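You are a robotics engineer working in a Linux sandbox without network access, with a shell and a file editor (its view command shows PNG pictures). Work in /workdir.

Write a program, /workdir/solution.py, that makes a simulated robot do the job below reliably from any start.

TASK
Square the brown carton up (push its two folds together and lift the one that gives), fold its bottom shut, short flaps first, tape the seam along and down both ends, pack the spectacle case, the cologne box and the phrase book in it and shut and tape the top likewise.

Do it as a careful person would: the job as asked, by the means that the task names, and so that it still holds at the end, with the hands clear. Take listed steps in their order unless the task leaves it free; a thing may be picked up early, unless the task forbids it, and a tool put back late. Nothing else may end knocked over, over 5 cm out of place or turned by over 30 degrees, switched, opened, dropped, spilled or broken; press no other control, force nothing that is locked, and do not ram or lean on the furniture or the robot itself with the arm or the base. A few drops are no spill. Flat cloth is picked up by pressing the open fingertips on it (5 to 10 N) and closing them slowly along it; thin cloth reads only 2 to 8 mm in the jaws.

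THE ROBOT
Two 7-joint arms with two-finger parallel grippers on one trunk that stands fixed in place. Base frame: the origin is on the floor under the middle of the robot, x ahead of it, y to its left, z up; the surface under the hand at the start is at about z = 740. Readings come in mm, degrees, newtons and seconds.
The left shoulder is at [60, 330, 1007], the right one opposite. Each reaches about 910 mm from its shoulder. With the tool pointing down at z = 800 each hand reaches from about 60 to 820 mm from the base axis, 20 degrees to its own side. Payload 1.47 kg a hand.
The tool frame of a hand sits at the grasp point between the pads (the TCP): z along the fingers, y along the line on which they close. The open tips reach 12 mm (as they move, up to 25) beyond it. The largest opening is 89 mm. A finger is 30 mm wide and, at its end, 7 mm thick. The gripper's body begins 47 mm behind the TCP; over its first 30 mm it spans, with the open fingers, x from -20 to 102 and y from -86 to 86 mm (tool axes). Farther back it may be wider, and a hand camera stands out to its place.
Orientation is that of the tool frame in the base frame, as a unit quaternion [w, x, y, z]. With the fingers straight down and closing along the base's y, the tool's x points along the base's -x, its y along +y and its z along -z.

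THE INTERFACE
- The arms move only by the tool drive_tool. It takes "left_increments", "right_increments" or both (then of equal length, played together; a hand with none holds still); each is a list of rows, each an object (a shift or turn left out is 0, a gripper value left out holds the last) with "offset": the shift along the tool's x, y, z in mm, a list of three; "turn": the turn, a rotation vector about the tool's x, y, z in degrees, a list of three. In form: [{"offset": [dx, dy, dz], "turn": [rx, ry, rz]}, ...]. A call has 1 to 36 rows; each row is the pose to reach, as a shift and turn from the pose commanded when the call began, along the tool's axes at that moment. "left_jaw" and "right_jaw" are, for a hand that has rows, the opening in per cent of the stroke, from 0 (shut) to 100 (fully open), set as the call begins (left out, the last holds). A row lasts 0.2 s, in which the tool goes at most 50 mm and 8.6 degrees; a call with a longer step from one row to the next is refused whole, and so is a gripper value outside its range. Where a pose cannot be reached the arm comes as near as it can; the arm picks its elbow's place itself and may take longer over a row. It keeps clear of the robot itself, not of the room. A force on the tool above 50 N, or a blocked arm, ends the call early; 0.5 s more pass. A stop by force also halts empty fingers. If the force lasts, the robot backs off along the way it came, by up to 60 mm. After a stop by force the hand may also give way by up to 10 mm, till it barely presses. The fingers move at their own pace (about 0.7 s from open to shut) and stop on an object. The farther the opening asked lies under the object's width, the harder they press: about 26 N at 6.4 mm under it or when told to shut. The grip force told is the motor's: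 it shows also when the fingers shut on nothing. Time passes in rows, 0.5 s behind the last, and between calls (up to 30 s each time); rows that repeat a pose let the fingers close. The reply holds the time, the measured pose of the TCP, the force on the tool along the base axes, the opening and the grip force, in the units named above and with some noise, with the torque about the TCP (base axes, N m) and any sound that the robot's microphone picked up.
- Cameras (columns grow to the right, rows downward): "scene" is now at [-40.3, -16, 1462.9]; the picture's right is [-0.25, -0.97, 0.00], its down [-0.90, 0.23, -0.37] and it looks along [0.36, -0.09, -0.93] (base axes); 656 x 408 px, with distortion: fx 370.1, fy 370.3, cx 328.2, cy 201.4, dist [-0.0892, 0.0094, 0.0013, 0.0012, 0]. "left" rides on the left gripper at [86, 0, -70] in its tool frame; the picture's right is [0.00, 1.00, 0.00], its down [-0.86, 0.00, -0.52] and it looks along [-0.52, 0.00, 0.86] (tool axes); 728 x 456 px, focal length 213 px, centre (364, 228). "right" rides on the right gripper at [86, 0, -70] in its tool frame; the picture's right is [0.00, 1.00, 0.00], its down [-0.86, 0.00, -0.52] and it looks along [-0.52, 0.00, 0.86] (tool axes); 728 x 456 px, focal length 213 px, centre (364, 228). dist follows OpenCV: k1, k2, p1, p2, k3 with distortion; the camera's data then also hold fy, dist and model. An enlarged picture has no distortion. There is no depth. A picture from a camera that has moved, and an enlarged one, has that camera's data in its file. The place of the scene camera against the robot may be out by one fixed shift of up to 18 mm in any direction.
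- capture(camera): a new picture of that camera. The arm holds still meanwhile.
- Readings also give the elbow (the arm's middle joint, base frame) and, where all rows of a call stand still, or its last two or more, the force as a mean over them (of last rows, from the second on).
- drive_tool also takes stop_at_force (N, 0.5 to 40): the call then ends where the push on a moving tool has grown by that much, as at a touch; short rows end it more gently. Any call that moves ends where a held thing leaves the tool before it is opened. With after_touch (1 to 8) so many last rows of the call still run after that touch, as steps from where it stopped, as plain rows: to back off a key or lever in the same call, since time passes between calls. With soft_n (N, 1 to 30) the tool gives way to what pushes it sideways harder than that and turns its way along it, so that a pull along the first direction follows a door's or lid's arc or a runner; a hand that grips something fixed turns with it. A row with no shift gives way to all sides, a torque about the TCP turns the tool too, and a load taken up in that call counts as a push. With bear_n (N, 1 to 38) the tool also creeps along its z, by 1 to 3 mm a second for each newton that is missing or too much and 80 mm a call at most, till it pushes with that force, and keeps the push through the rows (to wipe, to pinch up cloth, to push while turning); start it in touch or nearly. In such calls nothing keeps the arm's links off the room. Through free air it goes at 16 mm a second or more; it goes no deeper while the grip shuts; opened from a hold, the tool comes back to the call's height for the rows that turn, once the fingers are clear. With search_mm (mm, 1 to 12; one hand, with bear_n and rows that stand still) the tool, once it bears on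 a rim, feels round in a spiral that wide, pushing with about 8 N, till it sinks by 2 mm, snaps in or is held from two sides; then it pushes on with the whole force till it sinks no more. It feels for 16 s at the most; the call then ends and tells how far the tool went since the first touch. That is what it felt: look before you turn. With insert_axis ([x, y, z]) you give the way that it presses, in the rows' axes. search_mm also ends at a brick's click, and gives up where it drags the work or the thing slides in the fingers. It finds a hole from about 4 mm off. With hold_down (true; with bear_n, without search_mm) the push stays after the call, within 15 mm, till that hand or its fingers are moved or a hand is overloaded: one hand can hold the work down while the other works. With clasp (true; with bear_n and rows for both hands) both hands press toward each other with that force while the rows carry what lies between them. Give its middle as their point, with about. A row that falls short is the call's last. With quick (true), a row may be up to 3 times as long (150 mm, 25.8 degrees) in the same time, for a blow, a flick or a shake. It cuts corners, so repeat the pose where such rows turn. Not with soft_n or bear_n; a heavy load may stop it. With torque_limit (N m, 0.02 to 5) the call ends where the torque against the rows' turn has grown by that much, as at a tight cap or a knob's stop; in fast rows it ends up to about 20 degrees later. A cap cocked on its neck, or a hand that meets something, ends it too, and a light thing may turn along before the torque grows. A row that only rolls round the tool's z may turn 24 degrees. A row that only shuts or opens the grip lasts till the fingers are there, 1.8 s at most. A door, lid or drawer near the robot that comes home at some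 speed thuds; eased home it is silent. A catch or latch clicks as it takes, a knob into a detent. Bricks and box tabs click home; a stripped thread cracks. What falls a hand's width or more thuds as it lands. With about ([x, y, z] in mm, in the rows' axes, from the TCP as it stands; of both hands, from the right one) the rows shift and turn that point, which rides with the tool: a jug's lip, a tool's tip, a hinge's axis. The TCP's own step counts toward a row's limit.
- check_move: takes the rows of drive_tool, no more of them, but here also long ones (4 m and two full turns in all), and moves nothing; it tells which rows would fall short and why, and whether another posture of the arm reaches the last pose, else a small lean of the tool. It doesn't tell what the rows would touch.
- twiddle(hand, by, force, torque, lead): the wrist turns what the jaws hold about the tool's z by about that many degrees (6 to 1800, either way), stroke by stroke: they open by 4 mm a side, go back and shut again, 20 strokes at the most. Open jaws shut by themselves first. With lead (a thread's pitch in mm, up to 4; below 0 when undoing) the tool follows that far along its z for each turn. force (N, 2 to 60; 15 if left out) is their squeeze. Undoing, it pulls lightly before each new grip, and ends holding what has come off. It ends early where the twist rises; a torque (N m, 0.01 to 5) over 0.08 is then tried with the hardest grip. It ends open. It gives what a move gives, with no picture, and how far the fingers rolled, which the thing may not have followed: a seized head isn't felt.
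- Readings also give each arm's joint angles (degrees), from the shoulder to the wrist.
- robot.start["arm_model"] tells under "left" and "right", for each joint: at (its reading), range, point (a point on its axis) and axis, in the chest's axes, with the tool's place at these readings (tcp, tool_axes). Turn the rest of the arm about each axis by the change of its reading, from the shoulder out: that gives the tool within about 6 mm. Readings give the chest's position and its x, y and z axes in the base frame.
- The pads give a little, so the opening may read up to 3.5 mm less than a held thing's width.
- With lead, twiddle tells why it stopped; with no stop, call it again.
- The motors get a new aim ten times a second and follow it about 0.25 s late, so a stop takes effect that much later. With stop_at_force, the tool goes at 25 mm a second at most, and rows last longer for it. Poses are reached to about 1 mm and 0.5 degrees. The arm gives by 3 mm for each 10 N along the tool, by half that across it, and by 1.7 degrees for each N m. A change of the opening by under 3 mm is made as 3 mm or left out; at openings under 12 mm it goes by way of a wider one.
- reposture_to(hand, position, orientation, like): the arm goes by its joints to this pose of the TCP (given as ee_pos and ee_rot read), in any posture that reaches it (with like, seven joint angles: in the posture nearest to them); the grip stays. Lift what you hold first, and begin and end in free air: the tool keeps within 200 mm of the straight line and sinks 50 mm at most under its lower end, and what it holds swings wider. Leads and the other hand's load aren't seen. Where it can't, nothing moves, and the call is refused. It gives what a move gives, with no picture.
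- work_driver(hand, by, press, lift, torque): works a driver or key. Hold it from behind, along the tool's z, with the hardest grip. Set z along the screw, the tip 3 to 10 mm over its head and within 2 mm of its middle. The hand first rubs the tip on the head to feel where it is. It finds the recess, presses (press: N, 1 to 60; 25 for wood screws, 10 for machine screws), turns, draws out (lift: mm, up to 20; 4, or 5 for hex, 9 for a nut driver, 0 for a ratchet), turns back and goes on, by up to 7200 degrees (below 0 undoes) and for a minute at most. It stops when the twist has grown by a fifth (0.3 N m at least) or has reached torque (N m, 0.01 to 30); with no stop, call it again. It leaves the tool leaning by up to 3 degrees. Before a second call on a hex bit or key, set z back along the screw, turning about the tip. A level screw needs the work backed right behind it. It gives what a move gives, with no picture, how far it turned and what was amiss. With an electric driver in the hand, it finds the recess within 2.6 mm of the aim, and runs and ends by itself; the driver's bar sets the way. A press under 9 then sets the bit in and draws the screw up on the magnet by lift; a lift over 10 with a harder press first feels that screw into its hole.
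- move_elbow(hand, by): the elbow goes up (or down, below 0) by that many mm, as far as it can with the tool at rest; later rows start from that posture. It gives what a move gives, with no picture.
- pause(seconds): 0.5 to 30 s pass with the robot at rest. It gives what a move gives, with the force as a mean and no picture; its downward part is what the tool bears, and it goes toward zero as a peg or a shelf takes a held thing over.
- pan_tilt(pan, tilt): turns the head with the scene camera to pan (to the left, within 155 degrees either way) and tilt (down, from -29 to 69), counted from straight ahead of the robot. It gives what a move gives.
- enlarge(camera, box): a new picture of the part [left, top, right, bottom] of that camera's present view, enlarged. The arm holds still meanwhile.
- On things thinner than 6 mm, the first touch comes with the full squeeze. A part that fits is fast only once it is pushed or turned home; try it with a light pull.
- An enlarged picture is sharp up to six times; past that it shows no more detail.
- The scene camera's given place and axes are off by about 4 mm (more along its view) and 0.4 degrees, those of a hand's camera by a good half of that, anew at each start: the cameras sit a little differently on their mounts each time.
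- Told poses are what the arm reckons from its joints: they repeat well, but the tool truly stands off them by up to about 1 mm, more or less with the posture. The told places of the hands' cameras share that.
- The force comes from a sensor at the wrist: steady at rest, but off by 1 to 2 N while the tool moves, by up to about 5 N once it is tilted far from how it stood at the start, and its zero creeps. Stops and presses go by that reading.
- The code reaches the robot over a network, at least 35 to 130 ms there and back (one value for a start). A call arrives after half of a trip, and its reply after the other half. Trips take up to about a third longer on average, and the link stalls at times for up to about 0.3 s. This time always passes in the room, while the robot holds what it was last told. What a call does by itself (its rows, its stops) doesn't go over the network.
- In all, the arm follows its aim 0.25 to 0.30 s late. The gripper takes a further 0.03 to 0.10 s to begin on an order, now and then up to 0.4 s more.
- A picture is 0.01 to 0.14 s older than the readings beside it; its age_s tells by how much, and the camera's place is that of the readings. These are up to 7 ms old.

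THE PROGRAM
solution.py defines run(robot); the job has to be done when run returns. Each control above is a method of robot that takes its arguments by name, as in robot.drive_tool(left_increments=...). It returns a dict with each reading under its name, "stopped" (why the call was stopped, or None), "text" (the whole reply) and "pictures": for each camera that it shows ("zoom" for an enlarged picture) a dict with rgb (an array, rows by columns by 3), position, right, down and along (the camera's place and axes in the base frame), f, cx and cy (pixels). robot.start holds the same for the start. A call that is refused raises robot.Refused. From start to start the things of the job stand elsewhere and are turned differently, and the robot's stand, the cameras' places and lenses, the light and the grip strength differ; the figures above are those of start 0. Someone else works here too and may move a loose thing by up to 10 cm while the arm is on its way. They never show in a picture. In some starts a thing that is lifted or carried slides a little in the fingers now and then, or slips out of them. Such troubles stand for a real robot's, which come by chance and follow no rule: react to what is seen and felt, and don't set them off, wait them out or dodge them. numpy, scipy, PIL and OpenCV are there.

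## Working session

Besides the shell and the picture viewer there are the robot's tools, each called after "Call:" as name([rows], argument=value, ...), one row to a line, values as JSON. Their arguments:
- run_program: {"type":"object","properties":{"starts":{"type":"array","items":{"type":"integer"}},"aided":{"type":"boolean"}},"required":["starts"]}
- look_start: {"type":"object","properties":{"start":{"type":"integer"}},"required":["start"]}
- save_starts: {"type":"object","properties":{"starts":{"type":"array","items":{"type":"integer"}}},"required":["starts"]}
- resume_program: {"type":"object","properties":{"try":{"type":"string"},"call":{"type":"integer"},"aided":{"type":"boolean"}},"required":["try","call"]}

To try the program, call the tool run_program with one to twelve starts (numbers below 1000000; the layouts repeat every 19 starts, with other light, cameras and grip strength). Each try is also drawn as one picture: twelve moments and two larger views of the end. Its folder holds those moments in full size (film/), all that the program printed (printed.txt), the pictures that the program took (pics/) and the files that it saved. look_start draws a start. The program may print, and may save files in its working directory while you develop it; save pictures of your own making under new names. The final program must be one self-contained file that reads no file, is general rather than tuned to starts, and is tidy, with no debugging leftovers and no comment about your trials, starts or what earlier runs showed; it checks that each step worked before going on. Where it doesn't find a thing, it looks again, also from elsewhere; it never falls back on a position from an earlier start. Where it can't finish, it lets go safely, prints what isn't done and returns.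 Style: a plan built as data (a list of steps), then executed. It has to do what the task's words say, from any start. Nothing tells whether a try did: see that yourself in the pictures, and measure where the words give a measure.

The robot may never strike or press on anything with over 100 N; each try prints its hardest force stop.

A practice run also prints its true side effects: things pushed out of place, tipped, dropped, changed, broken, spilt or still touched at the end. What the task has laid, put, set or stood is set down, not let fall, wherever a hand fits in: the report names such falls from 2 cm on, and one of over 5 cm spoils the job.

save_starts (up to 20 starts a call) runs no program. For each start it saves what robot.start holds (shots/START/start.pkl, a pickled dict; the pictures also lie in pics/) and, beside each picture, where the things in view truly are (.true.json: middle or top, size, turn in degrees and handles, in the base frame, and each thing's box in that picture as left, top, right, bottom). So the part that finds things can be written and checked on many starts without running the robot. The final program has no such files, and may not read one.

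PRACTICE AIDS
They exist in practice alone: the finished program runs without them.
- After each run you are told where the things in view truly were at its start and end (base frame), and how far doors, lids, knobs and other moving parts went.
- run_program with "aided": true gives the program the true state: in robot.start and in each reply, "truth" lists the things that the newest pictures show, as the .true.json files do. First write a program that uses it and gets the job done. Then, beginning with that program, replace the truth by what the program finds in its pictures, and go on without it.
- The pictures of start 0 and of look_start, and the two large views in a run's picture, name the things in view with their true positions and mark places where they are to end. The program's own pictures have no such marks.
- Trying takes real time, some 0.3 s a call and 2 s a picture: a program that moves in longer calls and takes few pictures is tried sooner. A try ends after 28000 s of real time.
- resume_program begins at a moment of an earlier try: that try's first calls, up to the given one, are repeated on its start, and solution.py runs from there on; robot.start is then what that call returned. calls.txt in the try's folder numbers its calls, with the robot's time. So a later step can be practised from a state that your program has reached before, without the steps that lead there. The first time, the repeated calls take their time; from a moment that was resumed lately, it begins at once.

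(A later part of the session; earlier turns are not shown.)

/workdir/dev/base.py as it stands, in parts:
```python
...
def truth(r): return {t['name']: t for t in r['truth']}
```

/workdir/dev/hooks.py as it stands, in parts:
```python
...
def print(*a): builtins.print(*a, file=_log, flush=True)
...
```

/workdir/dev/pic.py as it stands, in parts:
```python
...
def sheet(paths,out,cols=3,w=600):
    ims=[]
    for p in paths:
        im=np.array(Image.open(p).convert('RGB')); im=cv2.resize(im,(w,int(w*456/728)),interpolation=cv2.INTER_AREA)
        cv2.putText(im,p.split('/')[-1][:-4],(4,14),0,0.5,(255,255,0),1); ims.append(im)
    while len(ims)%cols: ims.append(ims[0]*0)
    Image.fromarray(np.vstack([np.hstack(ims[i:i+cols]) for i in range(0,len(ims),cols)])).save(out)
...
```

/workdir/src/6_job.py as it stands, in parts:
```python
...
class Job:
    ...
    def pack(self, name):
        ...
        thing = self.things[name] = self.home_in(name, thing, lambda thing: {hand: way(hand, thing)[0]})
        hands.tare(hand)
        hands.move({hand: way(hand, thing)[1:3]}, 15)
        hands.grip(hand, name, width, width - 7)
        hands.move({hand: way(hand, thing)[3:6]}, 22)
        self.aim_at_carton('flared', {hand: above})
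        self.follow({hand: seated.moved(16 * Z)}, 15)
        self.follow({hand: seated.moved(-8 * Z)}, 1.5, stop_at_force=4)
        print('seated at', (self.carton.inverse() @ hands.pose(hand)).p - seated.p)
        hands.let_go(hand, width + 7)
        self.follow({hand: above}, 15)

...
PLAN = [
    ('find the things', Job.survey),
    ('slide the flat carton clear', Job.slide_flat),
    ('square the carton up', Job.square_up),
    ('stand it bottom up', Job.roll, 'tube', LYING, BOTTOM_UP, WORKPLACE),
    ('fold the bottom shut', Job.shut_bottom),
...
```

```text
truly, at the start (base frame, mm): brown carton middle [523.0, -201.0, 742.0], turned -89.0 degrees; spectacle case middle [407.0, 57.0, 757.0], turned 166.0 degrees; brown carton inside top [481.0, -201.0, 813.0], turned -89.0 degrees; cologne box middle [552.0, 103.0, 758.0], turned 152.0 degrees; phrase book middle [676.0, -10.0, 753.0], turned 25.0 degrees; brown carton left bottom flap middle [443.0, -167.0, 748.0], turned to 0.0 degrees (shut 90.0, open 0.0); brown carton front bottom flap middle [440.0, -202.0, 742.0], turned to 0.0 degrees (shut 90.0, open 0.0); brown carton back bottom flap middle [441.0, -342.0, 751.0], turned to 0.0 degrees (shut 90.0, open 0.0); brown carton left wall middle [523.0, -166.0, 748.0], turned to 2.0 degrees (shut 90.0, open 0.0); brown carton back wall middle [525.0, -341.0, 751.0], turned to 178.0 degrees (shut 90.0, open 0.0); brown carton left top flap middle [603.0, -165.0, 748.0], turned to 0.0 degrees (shut 90.0, open 0.0); brown carton front top flap middle [607.0, -200.0, 742.0], turned to 0.0 degrees (shut 90.0, open 0.0); brown carton back top flap middle [609.0, -340.0, 751.0], turned to 0.0 degrees (shut 90.0, open 0.0); grey paperback book middle [830.0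, 320.0, 1055.0], turned -84.0 degrees
truly, at the end (base frame, mm): brown carton middle [480.0, -207.0, 790.0], turned -89.0 degrees; brown carton right wall middle [411.0, -319.0, 790.0], turned to 87.3 degrees (shut 90.0, open 0.0); brown carton left wall middle [405.0, -105.0, 790.0], turned to 87.3 degrees (shut 90.0, open 0.0); brown carton right top flap middle [409.0, -283.0, 834.0], turned to 90.0 degrees (shut 90.0, open 0.0); brown carton left top flap middle [408.0, -141.0, 834.0], turned to 90.0 degrees (shut 90.0, open 0.0); brown carton back top flap middle [372.0, -216.0, 838.0], turned to 90.3 degrees (shut 90.0, open 0.0); brown carton front top flap middle [444.0, -208.0, 838.0], turned to 90.3 degrees (shut 90.0, open 0.0); brown carton back wall middle [337.0, -217.0, 790.0], turned to 92.7 degrees (shut 90.0, open 0.0); red tape gun middle [535.0, -624.0, 769.0], turned 37.0 degrees; carton leaflet middle [850.0, -344.0, 873.0], turned -83.0 degrees
truly, parts that move: brown carton left bottom flap turns from 90 (shut) to 0 (open) degrees: 0 at the start, 0 to 162.2 on the way, 89.8 at the end; brown carton front bottom flap turns from 90 (shut) to 0 (open) degrees: 0 at the start, 0 to 90.7 on the way, 90.1 at the end; brown carton back bottom flap turns from 90 (shut) to 0 (open) degrees: 0 at the start, 0 to 90.7 on the way, 90.1 at the end; brown carton left wall turns from 90 (shut) to 0 (open) degrees: 2 at the start, 2 to 127.3 on the way, 87.3 at the end; brown carton back wall turns from 90 (shut) to 0 (open) degrees: 178 at the start, 52.7 to 178 on the way, 92.7 at the end; brown carton left top flap turns from 90 (shut) to 0 (open) degrees: 0 at the start, 0 to 102.7 on the way, 90 at the end; brown carton front top flap turns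 from 90 (shut) to 0 (open) degrees: 0 at the start, -86.4 to 90.3 on the way, 90.3 at the end; brown carton back top flap turns from 90 (shut) to 0 (open) degrees: 0 at the start, -87.2 to 90.3 on the way, 90.3 at the end

start 45: the program ran to its end; ended at 884 s after 450 calls; force stops 0; side effects: none; picture: runs/051_start45/film.png
truly, at the start (base frame, mm): brown carton middle [408.0, -192.0, 742.0], turned -62.0 degrees; spectacle case middle [301.0, 98.0, 757.0], turned -162.0 degrees; brown carton inside top [371.0, -212.0, 813.0], turned -62.0 degrees; cologne box middle [316.0, -11.0, 758.0], turned -103.0 degrees; phrase book middle [562.0, 38.0, 753.0], turned 49.0 degrees; brown carton back bottom flap middle [400.0, -355.0, 751.0], turned to 0.0 degrees (shut 90.0, open 0.0); brown carton back wall middle [474.0, -315.0, 751.0], turned to 178.0 degrees (shut 90.0, open 0.0); brown carton back top flap middle [548.0, -276.0, 751.0], turned to 0.0 degrees (shut 90.0, open 0.0); brown carton front bottom flap middle [334.0, -231.0, 742.0], turned to 0.0 degrees (shut 90.0, open 0.0); brown carton left bottom flap middle [321.0, -198.0, 748.0], turned to 0.0 degrees (shut 90.0, open 0.0); brown carton left wall middle [392.0, -161.0, 748.0], turned to 2.0 degrees (shut 90.0, open 0.0); brown carton front top flap middle [482.0, -152.0, 742.0], turned to 0.0 degrees (shut 90.0, open 0.0); brown carton left top flap middle [462.0, -123.0, 748.0], turned to 0.0 degrees (shut 90.0, open 0.0); red tape gun middle [504.0, -582.0, 769.0], turned 1.0 degrees; carton leaflet middle [749.0, -188.0, 873.0], turned -88.0 degrees; cover of the grey paperback book middle [730.0, 320.0, 1069.0], turned to -0.0 degrees (shut 0.0, open 180.0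)
truly, at the end (base frame, mm): brown carton middle [463.0, -216.0, 790.0], turned -88.0 degrees; brown carton right wall middle [395.0, -329.0, 790.0], turned to 87.3 degrees (shut 90.0, open 0.0); brown carton left wall middle [387.0, -115.0, 790.0], turned to 87.3 degrees (shut 90.0, open 0.0); brown carton right top flap middle [392.0, -293.0, 834.0], turned to 90.0 degrees (shut 90.0, open 0.0); brown carton left top flap middle [390.0, -151.0, 834.0], turned to 90.0 degrees (shut 90.0, open 0.0); brown carton back top flap middle [355.0, -226.0, 838.0], turned to 90.2 degrees (shut 90.0, open 0.0); red tape gun middle [503.0, -576.0, 769.0], turned 3.0 degrees; brown carton front top flap middle [427.0, -218.0, 838.0], turned to 90.3 degrees (shut 90.0, open 0.0); brown carton back wall middle [319.0, -228.0, 790.0], turned to 92.7 degrees (shut 90.0, open 0.0); carton leaflet middle [749.0, -188.0, 873.0], turned -88.0 degrees
truly, parts that move: brown carton back bottom flap turns from 90 (shut) to 0 (open) degrees: 0 at the start, 0 to 90.4 on the way, 90.1 at the end; brown carton back wall turns from 90 (shut) to 0 (open) degrees: 178 at the start, 52.7 to 178 on the way, 92.7 at the end; brown carton back top flap turns from 90 (shut) to 0 (open) degrees: 0 at the start, -85.9 to 90.3 on the way, 90.2 at the end; brown carton front bottom flap turns from 90 (shut) to 0 (open) degrees: 0 at the start, 0 to 90.6 on the way, 90.1 at the end; brown carton left bottom flap turns from 90 (shut) to 0 (open) degrees: 0 at the start, 0 to 166 on the way, 89.8 at the end; brown carton left wall turns from 90 (shut) to 0 (open) degrees: 2 at the start, 2 to 127.3 on the way, 87.3 at the end; brown carton front top flap turns from 90 (shut) to 0 (open) degrees: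 0 at the start, -88.1 to 90.3 on the way, 90.3 at the end; brown carton left top flap turns from 90 (shut) to 0 (open) degrees: 0 at the start, 0 to 102.6 on the way, 90 at the end

start 46: the program ran to its end; ended at 810 s after 429 calls; force stops 0; side effects: none; picture: runs/051_start46/film.png
truly, at the start (base frame, mm): brown carton middle [383.0, -134.0, 742.0], turned -81.0 degrees; spectacle case middle [286.0, 146.0, 757.0], turned -161.0 degrees; brown carton inside top [341.0, -140.0, 813.0], turned -81.0 degrees; cologne box middle [453.0, 92.0, 758.0], turned -124.0 degrees; phrase book middle [572.0, 122.0, 753.0], turned -6.0 degrees; brown carton left top flap middle [456.0, -87.0, 748.0], turned to 0.0 degrees (shut 90.0, open 0.0); brown carton back wall middle [404.0, -272.0, 751.0], turned to 178.0 degrees (shut 90.0, open 0.0); brown carton back top flap middle [487.0, -259.0, 751.0], turned to 0.0 degrees (shut 90.0, open 0.0); brown carton left wall middle [377.0, -99.0, 748.0], turned to 2.0 degrees (shut 90.0, open 0.0); brown carton front top flap middle [465.0, -121.0, 742.0], turned to 0.0 degrees (shut 90.0, open 0.0); brown carton back bottom flap middle [321.0, -285.0, 751.0], turned to 0.0 degrees (shut 90.0, open 0.0); brown carton front bottom flap middle [300.0, -146.0, 742.0], turned to 0.0 degrees (shut 90.0, open 0.0); brown carton left bottom flap middle [298.0, -111.0, 748.0], turned to 0.0 degrees (shut 90.0, open 0.0); grey paperback book middle [730.0, 370.0, 1055.0], turned -84.0 degrees; front half of the grey paperback book middle [730.0, 370.0, 1064.0], turned to -0.0 degrees (shut 0.0, open 180.0); carton leaflet middle [732.0, -258.0, 873.0], turned -98.0 degrees
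truly, at the end (base frame, mm): brown carton middle [455.0, -205.0, 790.0], turned -86.0 degrees; cologne box middle [380.0, -164.0, 799.0], turned -176.0 degrees; phrase book middle [387.0, -268.0, 794.0], turned 3.0 degrees; red tape gun middle [391.0, -497.0, 769.0], turned 20.0 degrees; brown carton left wall middle [376.0, -106.0, 790.0], turned to 87.5 degrees (shut 90.0, open 0.0); brown carton right wall middle [391.0, -319.0, 790.0], turned to 87.5 degrees (shut 90.0, open 0.0); brown carton left top flap middle [380.0, -141.0, 835.0], turned to 88.6 degrees (shut 90.0, open 0.0); brown carton right top flap middle [387.0, -284.0, 835.0], turned to 88.6 degrees (shut 90.0, open 0.0); brown carton front top flap middle [427.0, -207.0, 860.0], turned to 52.8 degrees (shut 90.0, open 0.0); brown carton back top flap middle [341.0, -218.0, 860.0], turned to 52.8 degrees (shut 90.0, open 0.0); brown carton back wall middle [312.0, -220.0, 790.0], turned to 92.5 degrees (shut 90.0, open 0.0); carton leaflet middle [732.0, -258.0, 873.0], turned -98.0 degrees
truly, parts that move: brown carton left top flap turns from 90 (shut) to 0 (open) degrees: 0 at the start, 0 to 102.6 on the way, 88.6 at the end; brown carton back wall turns from 90 (shut) to 0 (open) degrees: 178 at the start, 53 to 178 on the way, 92.5 at the end; brown carton back top flap turns from 90 (shut) to 0 (open) degrees: 0 at the start, -86.3 to 90.3 on the way, 52.8 at the end; brown carton left wall turns from 90 (shut) to 0 (open) degrees: 2 at the start, 2 to 127 on the way, 87.5 at the end; brown carton front top flap turns from 90 (shut) to 0 (open) degrees: 0 at the start, -87.2 to 90.3 on the way, 52.8 at the end; brown carton back bottom flap turns from 90 (shut) to 0 (open) degrees: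 0 at the start, 0 to 90.6 on the way, 90.1 at the end; brown carton front bottom flap turns from 90 (shut) to 0 (open) degrees: 0 at the start, 0 to 90.5 on the way, 90.1 at the end; brown carton left bottom flap turns from 90 (shut) to 0 (open) degrees: 0 at the start, 0 to 162.7 on the way, 89.8 at the end

start 47: the program ran to its end; ended at 531 s after 305 calls; force stops 0; side effects: lost case is still touched; picture: runs/051_start47/film.png
truly, at the start (base frame, mm): brown carton middle [408.0, -159.0, 742.0], turned -74.0 degrees; spectacle case middle [601.0, 173.0, 757.0], turned -174.0 degrees; brown carton inside top [367.0, -171.0, 813.0], turned -74.0 degrees; cologne box middle [392.0, 52.0, 758.0], turned -174.0 degrees; phrase book middle [548.0, 58.0, 753.0], turned -12.0 degrees; brown carton back wall middle [447.0, -293.0, 751.0], turned to 178.0 degrees (shut 90.0, open 0.0); brown carton back top flap middle [528.0, -269.0, 751.0], turned to 0.0 degrees (shut 90.0, open 0.0); brown carton back bottom flap middle [367.0, -317.0, 751.0], turned to 0.0 degrees (shut 90.0, open 0.0); red tape gun middle [541.0, -501.0, 769.0], turned 9.0 degrees; brown carton front top flap middle [488.0, -135.0, 742.0], turned to 0.0 degrees (shut 90.0, open 0.0); brown carton front bottom flap middle [327.0, -182.0, 742.0], turned to 0.0 degrees (shut 90.0, open 0.0); brown carton left wall middle [398.0, -125.0, 748.0], turned to 2.0 degrees (shut 90.0, open 0.0); brown carton left top flap middle [475.0, -102.0, 748.0], turned to 0.0 degrees (shut 90.0, open 0.0); brown carton left bottom flap middle [321.0, -148.0, 748.0], turned to 0.0 degrees (shut 90.0, open 0.0); carton leaflet middle [858.0, -234.0, 873.0], turned -89.0 degrees
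truly, at the end (base frame, mm): brown carton middle [460.0, -430.0, 780.0], turned -111.0 degrees; spectacle case middle [464.0, -241.0, 948.0], turned 83.0 degrees; cologne box middle [386.0, 25.0, 758.0], turned -179.0 degrees; phrase book middle [548.0, 57.0, 753.0], turned -12.0 degrees; brown carton left top flap middle [489.0, -331.0, 887.0], turned to 1.5 degrees (shut 90.0, open 0.0); brown carton left wall middle [445.0, -312.0, 824.0], turned to 87.2 degrees (shut 90.0, open 0.0); brown carton back top flap middle [403.0, -414.0, 930.0], turned to 9.2 degrees (shut 90.0, open 0.0); brown carton left bottom flap middle [409.0, -337.0, 789.0], turned to 93.0 degrees (shut 90.0, open 0.0); brown carton back wall middle [351.0, -394.0, 867.0], turned to 92.8 degrees (shut 90.0, open 0.0); brown carton front top flap middle [507.0, -448.0, 846.0], turned to -0.6 degrees (shut 90.0, open 0.0); brown carton back bottom flap middle [333.0, -387.0, 794.0], turned to 52.2 degrees (shut 90.0, open 0.0); brown carton front bottom flap middle [399.0, -406.0, 742.0], turned to 52.6 degrees (shut 90.0, open 0.0); brown carton right top flap middle [412.0, -529.0, 887.0], turned to 0.0 degrees (shut 90.0, open 0.0); brown carton right bottom flap middle [354.0, -468.0, 790.0], turned to 92.3 degrees (shut 90.0, open 0.0); brown carton right wall middle [366.0, -511.0, 824.0], turned to 87.2 degrees (shut 90.0, open 0.0); red tape gun middle [545.0, -502.0, 769.0], turned 10.0 degrees
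truly, parts that move: brown carton back wall turns from 90 (shut) to 0 (open) degrees: 178 at the start, 53.3 to 178 on the way, 92.8 at the end; brown carton back top flap turns from 90 (shut) to 0 (open) degrees: 0 at the start, 0 to 28.4 on the way, 9.2 at the end; brown carton back bottom flap turns from 90 (shut) to 0 (open) degrees: 0 at the start, -0.4 to 90.5 on the way, 52.2 at the end; brown carton front top flap turns from 90 (shut) to 0 (open) degrees: 0 at the start, -2 to 1 on the way, -0.6 at the end; brown carton front bottom flap turns from 90 (shut) to 0 (open) degrees: 0 at the start, -0.1 to 90.5 on the way, 52.6 at the end; brown carton left wall turns from 90 (shut) to 0 (open) degrees: 2 at the start, 2 to 126.7 on the way, 87.2 at the end; brown carton left top flap turns from 90 (shut) to 0 (open) degrees: 0 at the start, 0 to 1.5 on the way, 1.5 at the end; brown carton left bottom flap turns from 90 (shut) to 0 (open) degrees: 0 at the start, 0 to 162.9 on the way, 93 at the end

start 48: the program ran to its end; ended at 826 s after 424 calls; force stops 0; side effects: none; picture: runs/051_start48/film.png
truly, at the start (base frame, mm): brown carton middle [456.0, -91.0, 742.0], turned -77.0 degrees; spectacle case middle [367.0, 142.0, 757.0], turned 104.0 degrees; brown carton inside top [415.0, -100.0, 813.0], turned -77.0 degrees; cologne box middle [497.0, 94.0, 758.0], turned 105.0 degrees; phrase book middle [633.0, 129.0, 753.0], turned 164.0 degrees; brown carton left bottom flap middle [371.0, -74.0, 748.0], turned to 0.0 degrees (shut 90.0, open 0.0); brown carton front bottom flap middle [374.0, -110.0, 742.0], turned to 0.0 degrees (shut 90.0, open 0.0); brown carton back bottom flap middle [405.0, -246.0, 751.0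], turned to 0.0 degrees (shut 90.0, open 0.0); brown carton left wall middle [449.0, -57.0, 748.0], turned to 2.0 degrees (shut 90.0, open 0.0); brown carton back wall middle [487.0, -228.0, 751.0], turned to 178.0 degrees (shut 90.0, open 0.0); brown carton left top flap middle [527.0, -40.0, 748.0], turned to 0.0 degrees (shut 90.0, open 0.0); brown carton front top flap middle [538.0, -73.0, 742.0], turned to 0.0 degrees (shut 90.0, open 0.0); brown carton back top flap middle [569.0, -210.0, 751.0], turned to 0.0 degrees (shut 90.0, open 0.0); grey paperback book middle [780.0, 420.0, 1055.0], turned -84.0 degrees
truly, at the end (base frame, mm): brown carton middle [468.0, -209.0, 790.0], turned -88.0 degrees; brown carton left wall middle [393.0, -108.0, 790.0], turned to 87.3 degrees (shut 90.0, open 0.0); brown carton right wall middle [401.0, -321.0, 790.0], turned to 87.3 degrees (shut 90.0, open 0.0); brown carton left top flap middle [396.0, -143.0, 834.0], turned to 90.0 degrees (shut 90.0, open 0.0); brown carton right top flap middle [398.0, -286.0, 834.0], turned to 90.0 degrees (shut 90.0, open 0.0); red tape gun middle [524.0, -536.0, 769.0], turned -12.0 degrees; brown carton front top flap middle [433.0, -210.0, 838.0], turned to 90.3 degrees (shut 90.0, open 0.0); brown carton back top flap middle [361.0, -219.0, 838.0], turned to 90.1 degrees (shut 90.0, open 0.0); brown carton back wall middle [325.0, -220.0, 790.0], turned to 92.7 degrees (shut 90.0, open 0.0); carton leaflet middle [788.0, -73.0, 873.0], turned -91.0 degrees
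truly, parts that move: brown carton left bottom flap turns from 90 (shut) to 0 (open) degrees: 0 at the start, 0 to 161.1 on the way, 89.8 at the end; brown carton front bottom flap turns from 90 (shut) to 0 (open) degrees: 0 at the start, 0 to 90.4 on the way, 90.1 at the end; brown carton back bottom flap turns from 90 (shut) to 0 (open) degrees: 0 at the start, 0 to 90.6 on the way, 90.1 at the end; brown carton left wall turns from 90 (shut) to 0 (open) degrees: 2 at the start, 2 to 126.9 on the way, 87.3 at the end; brown carton back wall turns from 90 (shut) to 0 (open) degrees: 178 at the start, 53.1 to 178 on the way, 92.7 at the end; brown carton left top flap turns from 90 (shut) to 0 (open) degrees: 0 at the start, 0 to 102.7 on the way, 90 at the end; brown carton front top flap turns from 90 (shut) to 0 (open) degrees: 0 at the start, -86.8 to 90.3 on the way, 90.3 at the end; brown carton back top flap turns from 90 (shut) to 0 (open) degrees: 0 at the start, -86.3 to 90.3 on the way, 90.1 at the end

start 49: the program ran to its end; ended at 572 s after 317 calls; force stops 3, the hardest at 64 N; side effects: none; picture: runs/051_start49/film.png
truly, at the start (base frame, mm): spectacle case middle [409.0, 49.0, 757.0], turned 21.0 degrees; brown carton inside top [535.0, -175.0, 813.0], turned -104.0 degrees; cologne box middle [612.0, 78.0, 758.0], turned 24.0 degrees; phrase book middle [738.0, 97.0, 753.0], turned -7.0 degrees; brown carton back bottom flap middle [462.0, -301.0, 751.0], turned to 0.0 degrees (shut 90.0, open 0.0); brown carton front bottom flap middle [495.0, -165.0, 742.0], turned to 0.0 degrees (shut 90.0, open 0.0); brown carton left bottom flap middle [507.0, -132.0, 748.0], turned to 0.0 degrees (shut 90.0, open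 0.0); brown carton back wall middle [543.0, -321.0, 751.0], turned to 178.0 degrees (shut 90.0, open 0.0); brown carton left wall middle [584.0, -151.0, 748.0], turned to 2.0 degrees (shut 90.0, open 0.0); brown carton back top flap middle [625.0, -341.0, 751.0], turned to 0.0 degrees (shut 90.0, open 0.0); brown carton front top flap middle [658.0, -205.0, 742.0], turned to 0.0 degrees (shut 90.0, open 0.0); brown carton left top flap middle [662.0, -170.0, 748.0], turned to 0.0 degrees (shut 90.0, open 0.0); red tape gun middle [531.0, -552.0, 769.0], turned 12.0 degrees; carton leaflet middle [807.0, -210.0, 873.0], turned -96.0 degrees
truly, at the end (base frame, mm): brown carton middle [464.0, -204.0, 790.0], turned -88.0 degrees; spectacle case middle [393.0, -211.0, 764.0], turned -89.0 degrees; brown carton inside top [392.0, -206.0, 748.0], turned -88.0 degrees; cologne box middle [393.0, -160.0, 799.0], turned 1.0 degrees; phrase book middle [738.0, 97.0, 753.0], turned -7.0 degrees; cover of the grey paperback book middle [830.0, 320.0, 1069.0], turned to -0.0 degrees (shut 0.0, open 180.0); carton leaflet middle [807.0, -210.0, 873.0], turned -96.0 degrees; brown carton left top flap middle [389.0, -102.0, 870.0], turned to 0.0 degrees (shut 90.0, open 0.0); brown carton front top flap middle [488.0, -204.0, 864.0], turned to -43.7 degrees (shut 90.0, open 0.0); brown carton right top flap middle [395.0, -316.0, 870.0], turned to -0.0 degrees (shut 90.0, open 0.0); brown carton left wall middle [389.0, -102.0, 790.0], turned to 87.4 degrees (shut 90.0, open 0.0); brown carton left bottom flap middle [391.0, -138.0, 746.0], turned to 90.0 degrees (shut 90.0, open 0.0); brown carton back top flap middle [296.0, -215.0, 864.0], turned to -42.6 degrees (shut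 90.0, open 0.0); brown carton right wall middle [395.0, -316.0, 790.0], turned to 87.4 degrees (shut 90.0, open 0.0); brown carton front bottom flap middle [428.0, -205.0, 742.0], turned to 90.3 degrees (shut 90.0, open 0.0)
truly, parts that move: brown carton back bottom flap turns from 90 (shut) to 0 (open) degrees: 0 at the start, 0 to 90.5 on the way, 90.4 at the end; brown carton front bottom flap turns from 90 (shut) to 0 (open) degrees: 0 at the start, 0 to 90.5 on the way, 90.3 at the end; brown carton left bottom flap turns from 90 (shut) to 0 (open) degrees: 0 at the start, 0 to 162.5 on the way, 90 at the end; brown carton back wall turns from 90 (shut) to 0 (open) degrees: 178 at the start, 53 to 178 on the way, 92.6 at the end; brown carton left wall turns from 90 (shut) to 0 (open) degrees: 2 at the start, 2 to 127 on the way, 87.4 at the end; brown carton back top flap turns from 90 (shut) to 0 (open) degrees: 0 at the start, -86 to 1.3 on the way, -42.6 at the end; brown carton front top flap turns from 90 (shut) to 0 (open) degrees: 0 at the start, -87.4 to 1.4 on the way, -43.7 at the end; brown carton left top flap turns from 90 (shut) to 0 (open) degrees: 0 at the start, 0 to 0 on the way, 0 at the end
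```

```bash
cd /workdir
dev/m 51 51 | cut -c1-190 | grep -v "lift -1"
```

```text
##### 051_start38
 [6] lift 3
 [6] SLID tape gun [-2.5  0.7  5. ]
 [6] peek ('cut', 'rrrrrrrrrrs') wall 87 87 B
 [14] 316 >> stopped in row 4 (right hand): the held thing left the tool; the commanded pose is now the measured one
 [15] SLID tape gun [ 2.4 -0.  -5.3]
 [16] peek ('cut', 'rrrrrrrrrrrrrrs') wall 87 
  last: peek  wall ? ? B ? ? ? ? T ? 90 ? ? [451, -203, 790] -87 90 | step 18
##### 051_start39
 [5] see tape gun [r] at [ 573.2 -523.7] -23.8 bend -6 misfit 0.05 moved 60 err [ 0.  25.4] -33.8
 [5] see tape gun [r] at [ 616.1 -467.7] 11.5 bend -0 misfit 0.04 moved 71 err [ 3.5 -0.6] 1.5
 [6] peek ('cut', 'rrrrrrrrrrrrrrrs') wall 87
 [14] 323 >> stopped in row 5 (right hand): the held thing left the tool; the commanded pose is now the measured one
 [16] peek ('cut', 'rrrrrrrrrrrrrrs') wall 87 
 [16] SLID tape gun [0.3 0.6 7.7]
  last: peek  wall ? ? B ? ? ? ? T ? 90 ? ? [466, -198, 790] -87 90 | step 18
##### 051_start40
 [6] SLID tape gun [-4.4  0.3  4.9]
 [6] peek ('cut', '') wall 87 87 B 97 96 90 9
 [10] see open [lr] at [ 441.3 -258. ] -7.9 bend 44 misfit 0.10 moved 61 err [20.8  4. ] -6.9
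 [10] see open [lr] at [ 452.8 -262.6] -3.1 bend 49 misfit 0.10 moved 12 err [32.3 -0.6] -2.1
 [11] see spectacle case [r] at [418.7  34.8] 0.3 bend 0 misfit 0.06 moved 9 err [6.7 0.8] 0.3
 [11] see flared [r] at [ 509.6 -292.3] -12.5 bend -73 misfit 0.04 moved 64 err [ 34.6 -23.8] -0.5
 [11] see flared [r] at [ 571.6 -288.9] -14.7 bend 29 misfit 0.10 moved 62 err [23.6 -3.4] -2.7
 [11] see flared [r] at [ 586.3 -299.7] -9.6 bend 26 misfit 0.16 moved 18 err [ 38.3 -14.2] 2.4
 [11] see flared [r] at [ 596.2 -291.7] -10.2 bend 26 misfit 0.22 moved 13 err [48.2 -6.2] 1.8
 [11] 269 >> stopped in row 9 (right hand): the force on the tool passed its limit at 62 N (the readings are from after the stop); the commanded pose is now the measured one
 [11] at ['pack:1224', 'follow:908', 'move:346', 'play:315']
 [11] Could not pack the spectacle case: stopped in row 9 (right hand): the force on the tool passed its limit at 62 N (the readings are from after the stop); the commanded pos
 [11] 278 >> heard: thud
 [11] see spectacle case [r] at [363.3  55.8] -64.0 bend -2 misfit 0.11 moved 59 err [0.3 0.8] 1.0
 [11] see flared [r] at [ 578.2 -306.1] -12.4 bend 43 misfit 0.04 moved 23 err [ 30.2 -20.6] -0.4
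 [11] see flared [r] at [ 592.6 -292.9] -11.1 bend 26 misfit 0.21 moved 20 err [44.6 -7.4] 0.9
 [11] see flared [r] at [ 576.5 -308.2] -12.5 bend 43 misfit 0.04 moved 22 err [ 28.5 -22.7] -0.5
 [11] see flared [r] at [ 592.1 -293.3] -11.4 bend 27 misfit 0.21 moved 22 err [44.1 -7.8] 0.6
 [11] see flared [r] at [ 593.6 -294.6] -6.5 bend 25 misfit 0.19 moved 2 err [45.6 -9.1] 5.5
 [11] 297 >> stopped in row 9 (right hand): the force on the tool passed its limit at 69 N (the readings are from after the stop); the commanded pose is now the measured one
 [11] at ['pack:1224', 'follow:908', 'move:346', 'play:315']
 [11] Could not pack the spectacle case: stopped in row 9 (right hand): the force on the tool passed its limit at 69 N (the readings are from after the stop); the commanded pos
 [11] 306 >> heard: thud
 [11] see spectacle case [r] at [274.6  46.5] -20.0 bend 20 misfit 0.04 moved 93 err [-0.4  2.5] 2.0
 [11] see flared [r] at [ 577.9 -305.3] -11.7 bend 44 misfit 0.07 moved 19 err [ 30.4 -19.8] 0.3
 [11] see flared [r] at [ 592.3 -293.1] -11.1 bend 27 misfit 0.21 moved 19 err [44.8 -7.6] 0.9
 [11] see flared [r] at [ 575.9 -308.3] -12.6 bend 43 misfit 0.04 moved 22 err [ 28.4 -22.8] -0.6
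 [11] see flared [r] at [ 592.2 -293.6] -11.7 bend 26 misfit 0.21 moved 22 err [44.7 -8.1] 0.3
 [11] see flared [r] at [ 575.9 -308. ] -12.5 bend 43 misfit 0.04 moved 22 err [ 28.4 -22.5] -0.5
 [11] at ['pack:1223', 'aim_at_carton:899', 'home_in:893']
 [11] Could not pack the spectacle case: no steady sight of the flared.
  last: peek  wall 87 87 B 94 93 51 52 T 0 0 1 9 [548, -282, 742] -102 0 | step 11
##### 051_start41
 [1] 33 >> stopped in row 3 (right hand): the held thing left the tool; the commanded pose is now the measured one
 [6] peek ('cut', 'rrrrrrrrrrrrrrrrs') wall 8
 [6] 179 >> stopped in row 1 (right hand): the held thing left the tool; the commanded pose is now the measured one
 [6] at ['tape:1167', 'follow:908', 'move:346', 'play:308', 'check_loads:333']
 [6] Could not tape the bottom: the tape gun slipped out of the fingers.
 [6] see tape gun [r] at [ 498.3 -498. ] 65.4 bend 4 misfit 1.00 moved 108 err [29.7  5.3] -35.6
 [6] see tape gun [s] at [ 456.3 -602.6] 111.4 bend -0 misfit 1.00 moved 148 err [  97.3 -141.7] 10.4
 [6] see tape gun [s] at [ 462.9 -612. ] 110.9 bend -0 misfit 1.00 moved 146 err [ 102.5 -151.1] 9.9
 [6] see tape gun [s] at [ 362.8 -571.8] 127.7 bend 6 misfit 1.00 moved 233 err [  45.7 -103.5] 26.7
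 [6] see tape gun [s] at [ 445.1 -609.3] 114.0 bend -0 misfit 1.00 moved 161 err [  92.7 -148. ] 13.0
 [6] at ['tape:1107', 'take_gun:1088', 'home_in:887', 'search:733']
 [6] Could not tape the bottom: not seen: tape gun.
 [6] see tape gun [r] at [ 498.9 -495.6] 66.7 bend 0 misfit 1.00 moved 109 err [32.8  5.3] -34.3
 [6] see tape gun [s] at [ 456.6 -605.1] 110.5 bend -0 misfit 1.00 moved 149 err [  95.1 -144.2] 9.5
 [6] see tape gun [s] at [ 452. -616.] 115.9 bend 0 misfit 1.00 moved 158 err [ 104.6 -154.2] 14.9
 [6] see tape gun [s] at [ 404.2 -572.9] 107.9 bend -0 misfit 1.00 moved 192 err [  35.9 -111.9] 6.9
 [6] see tape gun [s] at [ 455.9 -617.5] 111.7 bend -0 misfit 1.00 moved 155 err [  97.6 -156.5] 10.7
 [6] at ['tape:1107', 'take_gun:1088', 'home_in:887', 'search:733']
 [6] Could not tape the bottom: not seen: tape gun.
  last: peek  wall 87 87 B 97 93 90 90 T ? 0 0 1 [314, -247, 859] -92 90 | step 6
##### 051_start42
 [6] lift 1
 [6] peek ('cut', 'rrrrrrrrrrrrrrrs') wall 87
 [14] 320 >> stopped in row 5 (right hand): the held thing left the tool; the commanded pose is now the measured one
 [16] lift 1
 [16] 396 >> heard: snap, rip, snap, rip, snap, rip, snap, rip
 [16] peek ('cut', 'rrrrrrrrrrrrrrsrsrsrsr') w
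  last: peek  wall ? ? B ? ? ? ? T ? 90 ? 90 [469, -253, 790] -89 90 | step 18
##### 051_start43
 [6] peek ('cut', 'rrrrrrrrrrrrrrrs') wall 87
 [13] at ['pack:1221', 'grip:322', 'require:33']
 [13] Could not pack the phrase book: the phrase book is not in the fingers.
 [13] see phrase book [l] at [572.4 137.5] -50.6 bend -0 misfit 0.04 moved 101 err [1.4 2.5] -0.6
 [14] 332 >> stopped in row 5 (right hand): the held thing left the tool; the commanded pose is now the measured one
 [16] peek ('cut', 'rrrrrrrrrrrrrrs') wall 87 
  last: peek  wall ? ? B ? ? ? ? T ? 90 ? ? [468, -208, 790] -88 90 | step 18
##### 051_start44
 [0] see phrase book [s] at [673.1 -11.9] -57.0 bend 0 misfit 0.02 moved 292 err [-2.9 -1.9] 8.0
 [6] peek ('cut', 'rrrrrrrrrrrrrrs') wall 87 
 [14] 327 >> stopped in row 4 (right hand): the held thing left the tool; the commanded pose is now the measured one
 [16] peek ('cut', 'rrrrrrrrrrrrrrrs') wall 87
  last: peek  wall ? ? B ? ? ? ? T ? 90 ? ? [480, -207, 790] -89 90 | step 18
##### 051_start45
 [6] peek ('cut', 'rrrrrrrrrrrrrrrrs') wall 8
 [11] at ['pack:1221', 'grip:322', 'require:33']
 [11] Could not pack the spectacle case: the spectacle case is not in the fingers.
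 [11] see spectacle case [r] at [364.  111.6] 18.8 bend -8 misfit 0.07 moved 70 err [1.  3.6] -0.2
 [13] 302 >> stopped in row 4 (right hand): the held thing left the tool; the commanded pose is now the measured one
 [13] at ['pack:1222', 'move:346', 'play:308', 'check_loads:333']
 [13] Could not pack the phrase book: the phrase book slipped out of the fingers.
 [14] 342 >> stopped in row 5 (right hand): the held thing left the tool; the commanded pose is now the measured one
 [16] lift 1
 [16] 418 >> heard: snap, rip, snap
 [16] peek ('cut', 'rrrrrrrrrrrrrrrsrs') wall 
  last: peek  wall ? ? B ? ? ? ? T ? 90 ? 90 [463, -216, 790] -88 90 | step 18
##### 051_start46
 [6] peek ('cut', 'rrrrrrrrrrrrrrrs') wall 87
 [14] 321 >> stopped in row 5 (right hand): the held thing left the tool; the commanded pose is now the measured one
 [15] SLID tape gun [-11.1  -0.3  10.8]
 [16] lift 1
 [16] peek ('cut', '') wall 87 87 B ? ? ? ? T 
  last: peek  wall ? ? B ? ? ? ? T ? 88 ? 52 [455, -205, 790] -86 90 | step 18
##### 051_start47
 [6] lift 5
 [6] SLID tape gun [-0.9  0.8  6.3]
 [6] peek ('cut', '') wall 87 87 B 96 95 90 9
 [10] see open [lr] at [ 457.  -207.4] -9.5 bend 36 misfit 0.10 moved 67 err [19.   5.1] -7.5
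 [10] see open [lr] at [ 470.7 -211.4] -3.9 bend 56 misfit 0.10 moved 14 err [32.7  1.1] -1.9
 [11] see spectacle case [l] at [607.5 172.3] 5.7 bend 4 misfit 0.07 moved 10 err [ 6.5 -0.7] -0.3
 [11] see flared [l] at [ 479.1 -346.2] 47.0 bend 79 misfit 0.11 moved 135 err [74.6 29.8] 62.0
 [11] 263 >> left hand out of reach, approached as far as the arm can: row 3 (row 3: the arm is stretched; short by 19.0 mm and 6.0 degrees)
 [11] at ['pack:1223', 'aim_at_carton:899', 'home_in:888', 'move:346', 'play:315']
 [11] Could not pack the spectacle case: a pose is out of reach.
 [11] 271 >> heard: thud
 [11] see spectacle case [l] at [508.6 135.4] -7.1 bend 6 misfit 0.09 moved 106 err [-1.4  0.4] -1.1
 [11] see spectacle case [l] at [516.6 132.6] -7.3 bend -36 misfit 0.06 moved 8 err [ 6.6 -2.4] -1.3
 [11] see flared [l] at [601.5 331.8] 169.4 bend -0 misfit 1.00 moved 559 err [195.5 741.3] 190.4
 [11] see flared [s] at [ 429.7 -413.5] -22.6 bend 43 misfit 0.04 moved 206 err [23.7 -4. ] -1.6
 [11] 283 >> left hand out of reach, approached as far as the arm can: row 2 (row 2: the arm is stretched; short by 32.0 mm and 3.0 degrees)
 [11] at ['pack:1223', 'aim_at_carton:899', 'home_in:888', 'move:346', 'play:315']
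 [11] Could not pack the spectacle case: a pose is out of reach.
 [11] 291 >> heard: thud
 [11] see spectacle case [l] at [458.  144.6] 20.5 bend 124 misfit 0.09 moved 60 err [-1.  -2.4] -1.5
 [11] see flared [l] at [620.7 297.3] -96.9 bend -0 misfit 1.00 moved 530 err [214.7 707.8] -74.9
 [11] see flared [s] at [ 428.1 -414.4] -23.2 bend 42 misfit 0.04 moved 207 err [22.1 -3.9] -1.2
 [11] 303 >> left hand out of reach, approached as far as the arm can: row 2 (row 2: the arm is stretched; short by 31.0 mm and 3.0 degrees)
 [11] at ['pack:1223', 'aim_at_carton:899', 'home_in:888', 'move:346', 'play:315']
 [11] Could not pack the spectacle case: a pose is out of reach.
  last: peek  wall 87 87 B 93 92 52 52 T 1 0 0 9 [460, -430, 780] -111 53 | step 11
##### 051_start48
 [6] lift 1
 [6] peek ('cut', 'rrrrrrrrrrrrrrs') wall 87 
 [11] see spectacle case [l] at [368.6 134.2] -75.9 bend 7 misfit 0.13 moved 16 err [ 1.6 -7.8] 0.1
 [14] 319 >> stopped in row 4 (right hand): the held thing left the tool; the commanded pose is now the measured one
 [16] peek ('cut', 'rrrrrrrrrrrrrrrrs') wall 8
  last: peek  wall ? ? B ? ? ? ? T ? 90 ? ? [468, -209, 790] -88 90 | step 18
##### 051_start49
 [0] see phrase book [s] at [748.4 120.4] -89.0 bend 0 misfit 0.06 moved 438 err [10.4 23.4] 8.0
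 [6] peek ('cut', 'rrrrrrrrrrrrrrrs') wall 87
 [11] at ['pack:1221', 'grip:322', 'require:33']
 [11] Could not pack the spectacle case: the spectacle case is not in the fingers.
 [11] see spectacle case [l] at [466.5  56.9] 19.1 bend 22 misfit 0.05 moved 54 err [1.5 3.9] -0.9
 [13] 302 >> stopped in row 7 (left hand): the force on the tool passed its limit at 61 N (the readings are from after the stop); the commanded pose is now the measured one
 [13] at ['pack:1217', 'enter:874', 'move:346', 'play:315']
 [13] Could not pack the phrase book: stopped in row 7 (left hand): the force on the tool passed its limit at 61 N (the readings are from after the stop); the commanded pose is
 [13] 309 >> stopped in row 7 (left hand): the force on the tool passed its limit at 64 N (the readings are from after the stop); the commanded pose is now the measured one
 [13] at ['pack:1217', 'enter:874', 'move:346', 'play:315']
 [13] Could not pack the phrase book: stopped in row 7 (left hand): the force on the tool passed its limit at 64 N (the readings are from after the stop); the commanded pose is
 [13] 316 >> stopped in row 7 (left hand): the force on the tool passed its limit at 50 N (the readings are from after the stop); the commanded pose is now the measured one
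 [13] at ['pack:1217', 'enter:874', 'move:346', 'play:315']
 [13] Could not pack the phrase book: stopped in row 7 (left hand): the force on the tool passed its limit at 50 N (the readings are from after the stop); the commanded pose is
  last: peek  wall 87 87 B 90 ? 90 ? T 0 0 -43 -42 [464, -204, 790] -88 90 | step 13
```

```bash
cd /workdir
grep -A12 "== 13 " runs/051_start49/log.txt | head -8 | cut -c1-150; grep room runs/051_start49/log.txt; python3 -c "
import sys,glob; sys.path.insert(0,'dev')
from pic import *
a=sorted(glob.glob('runs/051_start41/pics/*_right.png'))[-1]; b=sorted(glob.glob('runs/051_start41/pics/*_scene.png'))[-4]
c=sorted(glob.glob('runs/051_start49/pics/*_scene.png'))[-1]; d=sorted(glob.glob('runs/051_start46/pics/*_right.png'))[-3]
sheet([a,b,c,d],'/tmp/s.png',2,700)"
```

```text
== 13 pack the phrase book call 297 t 544
pack fault 0.16197067098223783
   299 l q [ 26  18 -10  66   3  95 108] fault 0.16
   302 >> stopped in row 7 (left hand): the force on the tool passed its limit at 61 N (the readings are from after the stop); the commanded pose is n
   at ['pack:1217', 'enter:874', 'move:346', 'play:315']
   peek  wall 87 87 B 90 ? 90 ? T 0 0 -43 -42 [464, -204, 790] -88 90
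Could not pack the phrase book: stopped in row 7 (left hand): the force on the tool passed its limit at 61 N (the readings are from after the stop); t
== 13 pack the phrase book call 303 t 555
   room [306.8 198.9 702.8  73. ]
```

View /tmp/s.png

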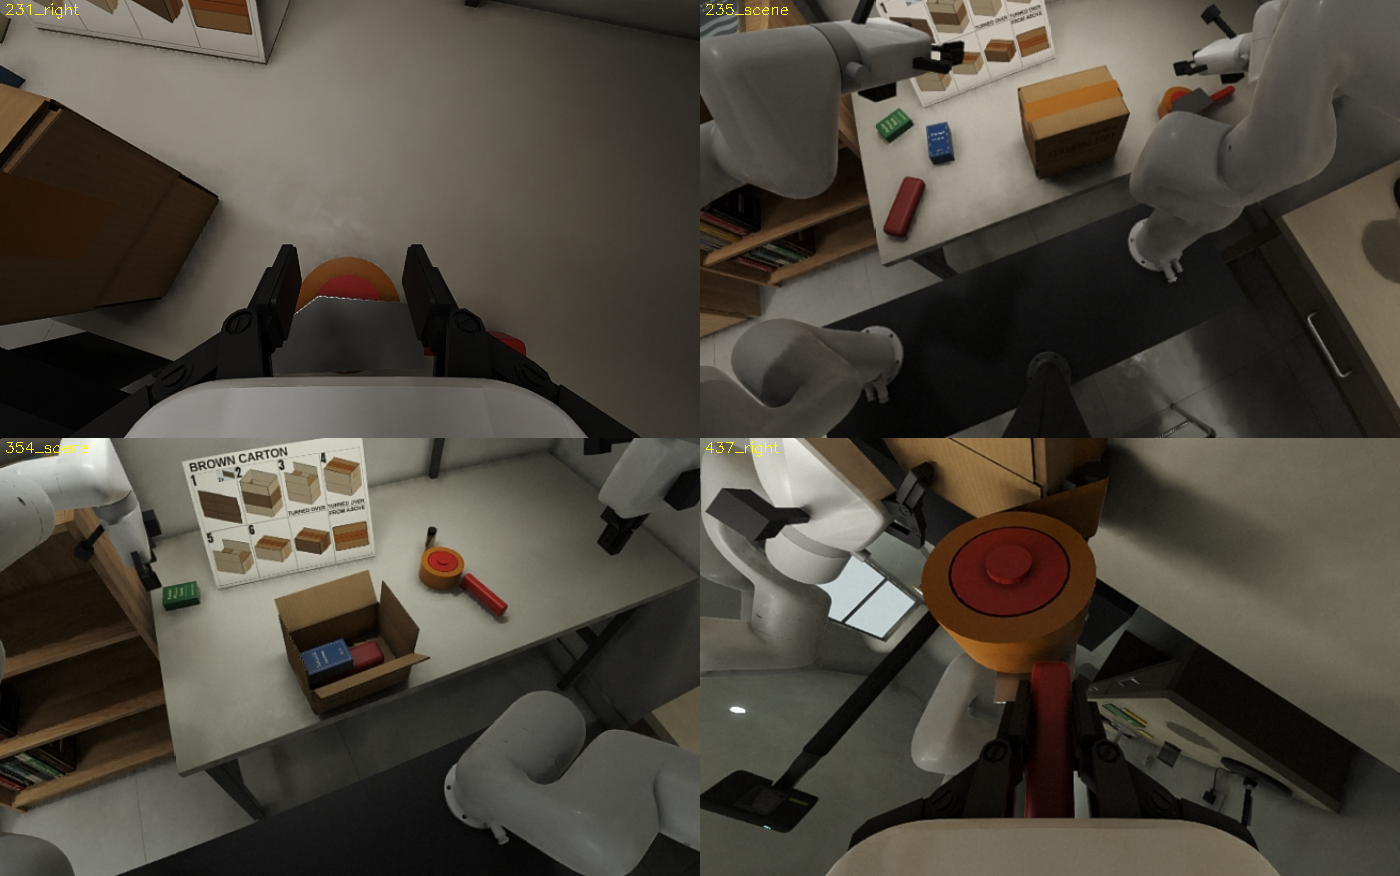

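```bash
cd /workdir && for d in runs/051_start*; do echo $(basename $d) $(grep "seated" $d/log.txt | sed 's/seated at//'); done; cat dev/offline.py; python3 - <<'E'
import json
for l in open('/workdir/runs/051_start46/truth.jsonl'):
    j=json.loads(l)
    g=[t for t in j['truth'] if 'gun' in t['name']]
    if g and j['n']>345 and j['n']<360: print(j['n'],g)
E
```

```text
051_start38 [ 0.7 -0.7 2.9] [ 0.2 0.1 -0.7] [ 0.6 0.3 -0.6]
051_start39 [1. 0. 2.4] [ 0.9 -0.6 -0.5] [ 0.1 -0.3 -0.6]
051_start40
051_start41
051_start42 [ 0.4 -0.8 1.8] [ 0.7 -0.5 -0.9] [ 0.3 0.3 -0.4]
051_start43 [ 0.7 -0.6 2.3] [-0.1 -0.1 -0.4] [ 0.2 -0.8 -0.5]
051_start44 [ 0.5 -0.3 2.9] [ 0.6 -0.4 -0.4] [ 0.2 -0.2 0.1]
051_start45 [1. 0.5 1.2] [ 0.2 0.2 -1.4] [ 0.5 0.2 -0. ]
051_start46 [0.8 0.7 1.8] [-0.2 -0.1 -0.5] [0.6 0.5 0.2]
051_start47
051_start48 [0.4 0.5 3.3] [ 0.5 -0.8 -0.3] [ 0.7 -0.5 0.3]
051_start49 [-0.1 -0.7 2. ] [ 0.3 -0.3 -0.4]
import glob,pickle,sys,json,time
exec(''.join(open(p).read() for p in sorted(glob.glob('/workdir/src/*.py'))))
sys.path.insert(0,'/workdir/dev')
from pic import load
from PIL import Image
np.set_printoptions(precision=1,suppress=True,linewidth=170)
START=pickle.load(open('/workdir/shots/0/start.pkl','rb'))
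class FakeRobot: start=START
def fake_hands(reply=None):
    h=Hands(FakeRobot); h.reply={**START,**(reply or {})}; h.aim={k:h.pose(k) for k in SIDE}; return h
def set_joints(h,hand,q):
    p,R,_,_=h.arms[hand].forward(np.array(q,float)[None]); x,y,z,w=Rotation.from_matrix(R[0]).as_quat()
    h.reply={**h.reply,hand+'_joint angles':list(q),hand+'_ee_pos':p[0],hand+'_ee_rot':[w,x,y,z]}; h.aim[hand]=h.pose(hand)
HOME={'left':vec(-42,-38,-5,123,-3,94,-46),'right':vec(6,-50,-30,121,-23,103,-19)}
def draw(view,rgb,name,s,colours=None):
    ev=view.evidence(colours or SHAPES[name].colour); im=np.stack([np.clip(-ev,0,1)*120+ev.clip(0,1)*255,ev.clip(0,1)*255,np.clip(-ev,0,1)*160],2)*.5+np.clip(view.light*1.3,0,255)[...,None]*.5
    im=im.astype(np.uint8).copy()
    if s is not None:
        m=view.mask([s.pose.place(p) for p in SHAPES[name].parts(s.bend)]); cv2.drawContours(im,cv2.findContours(m,cv2.RETR_LIST,cv2.CHAIN_APPROX_NONE)[0],-1,(0,255,255),1)
    return im
def tile(ims,cols,w,out='/tmp/s.png'):
    ims=[cv2.resize(i,(w,int(w*456/728)),interpolation=cv2.INTER_AREA) for i in ims]
    while len(ims)%cols: ims.append(ims[0]*0)
    Image.fromarray(np.vstack([np.hstack(ims[i:i+cols]) for i in range(0,len(ims),cols)])).save(out)
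def hand_boxes(w):
    t=tip_reach(w); h=w/2; k=float(np.interp(w,[0,55,64,88.7],[52,75,78.5,86]))
    B=[]
    for s in(-1,1):
        B+=[(-15,15,*sorted((s*h,s*(h+7))),t-9,t),(-15,15,*sorted((s*h,s*(h+13))),t-43,t-9),(-20,20,*sorted((s*h*.7,s*(h+13+k)/2)),t-60,t-43),(-20,20,*sorted((s*20,s*k)),t-85,t-58)]
    return np.array(B+[(-38,38,-52,52,-110,-47),(-42,42,-42,42,-280,-110),(70,106,-15,15,-97,-65),(38,80,-10,10,-125,-95),(-57,-32,-17,17,-120,-80)],float)
def hand_points(w):
    return np.vstack([np.stack(np.meshgrid(*[np.linspace(b[2*i],b[2*i+1],max(2,int((b[2*i+1]-b[2*i])/14)+1)) for i in range(3)]),-1).reshape(-1,3) for b in hand_boxes(w)])
def box_dist(P,B):
    c=(B[:,0::2]+B[:,1::2])/2; h=(B[:,1::2]-B[:,0::2])/2; d=np.abs(P[:,None]-c)-h
    return (np.linalg.norm(np.maximum(d,0),axis=2)+np.minimum(d.max(2),0)).min(1)
def hand_gap(a,wa,b,wb): return box_dist((b.inverse()@a).place(hand_points(wa)),hand_boxes(wb)).min()
346 [{'name': 'red tape gun', 'centre': [389.0, -498.0, 883.0], 'size': [307.0, 125.0, 58.0], 'yaw': 20.0, 'tilt': 9, 'foot_top_z': [830.0, 936.0], 'handles': [[308.0, -546.0, 897.0]]}]
354 [{'name': 'red tape gun', 'centre': [350.0, 0.0, 980.0], 'size': [307.0, 125.0, 58.0], 'yaw': -177.0, 'tilt': 98, 'foot_top_z': [823.0, 1136.0], 'handles': [[365.0, -17.0, 1072.0]]}]
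355 [{'name': 'red tape gun', 'centre': [351.0, -1.0, 979.0], 'size': [307.0, 125.0, 58.0], 'yaw': -177.0, 'tilt': 98, 'foot_top_z': [823.0, 1135.0], 'handles': [[365.0, -17.0, 1072.0]]}]
```

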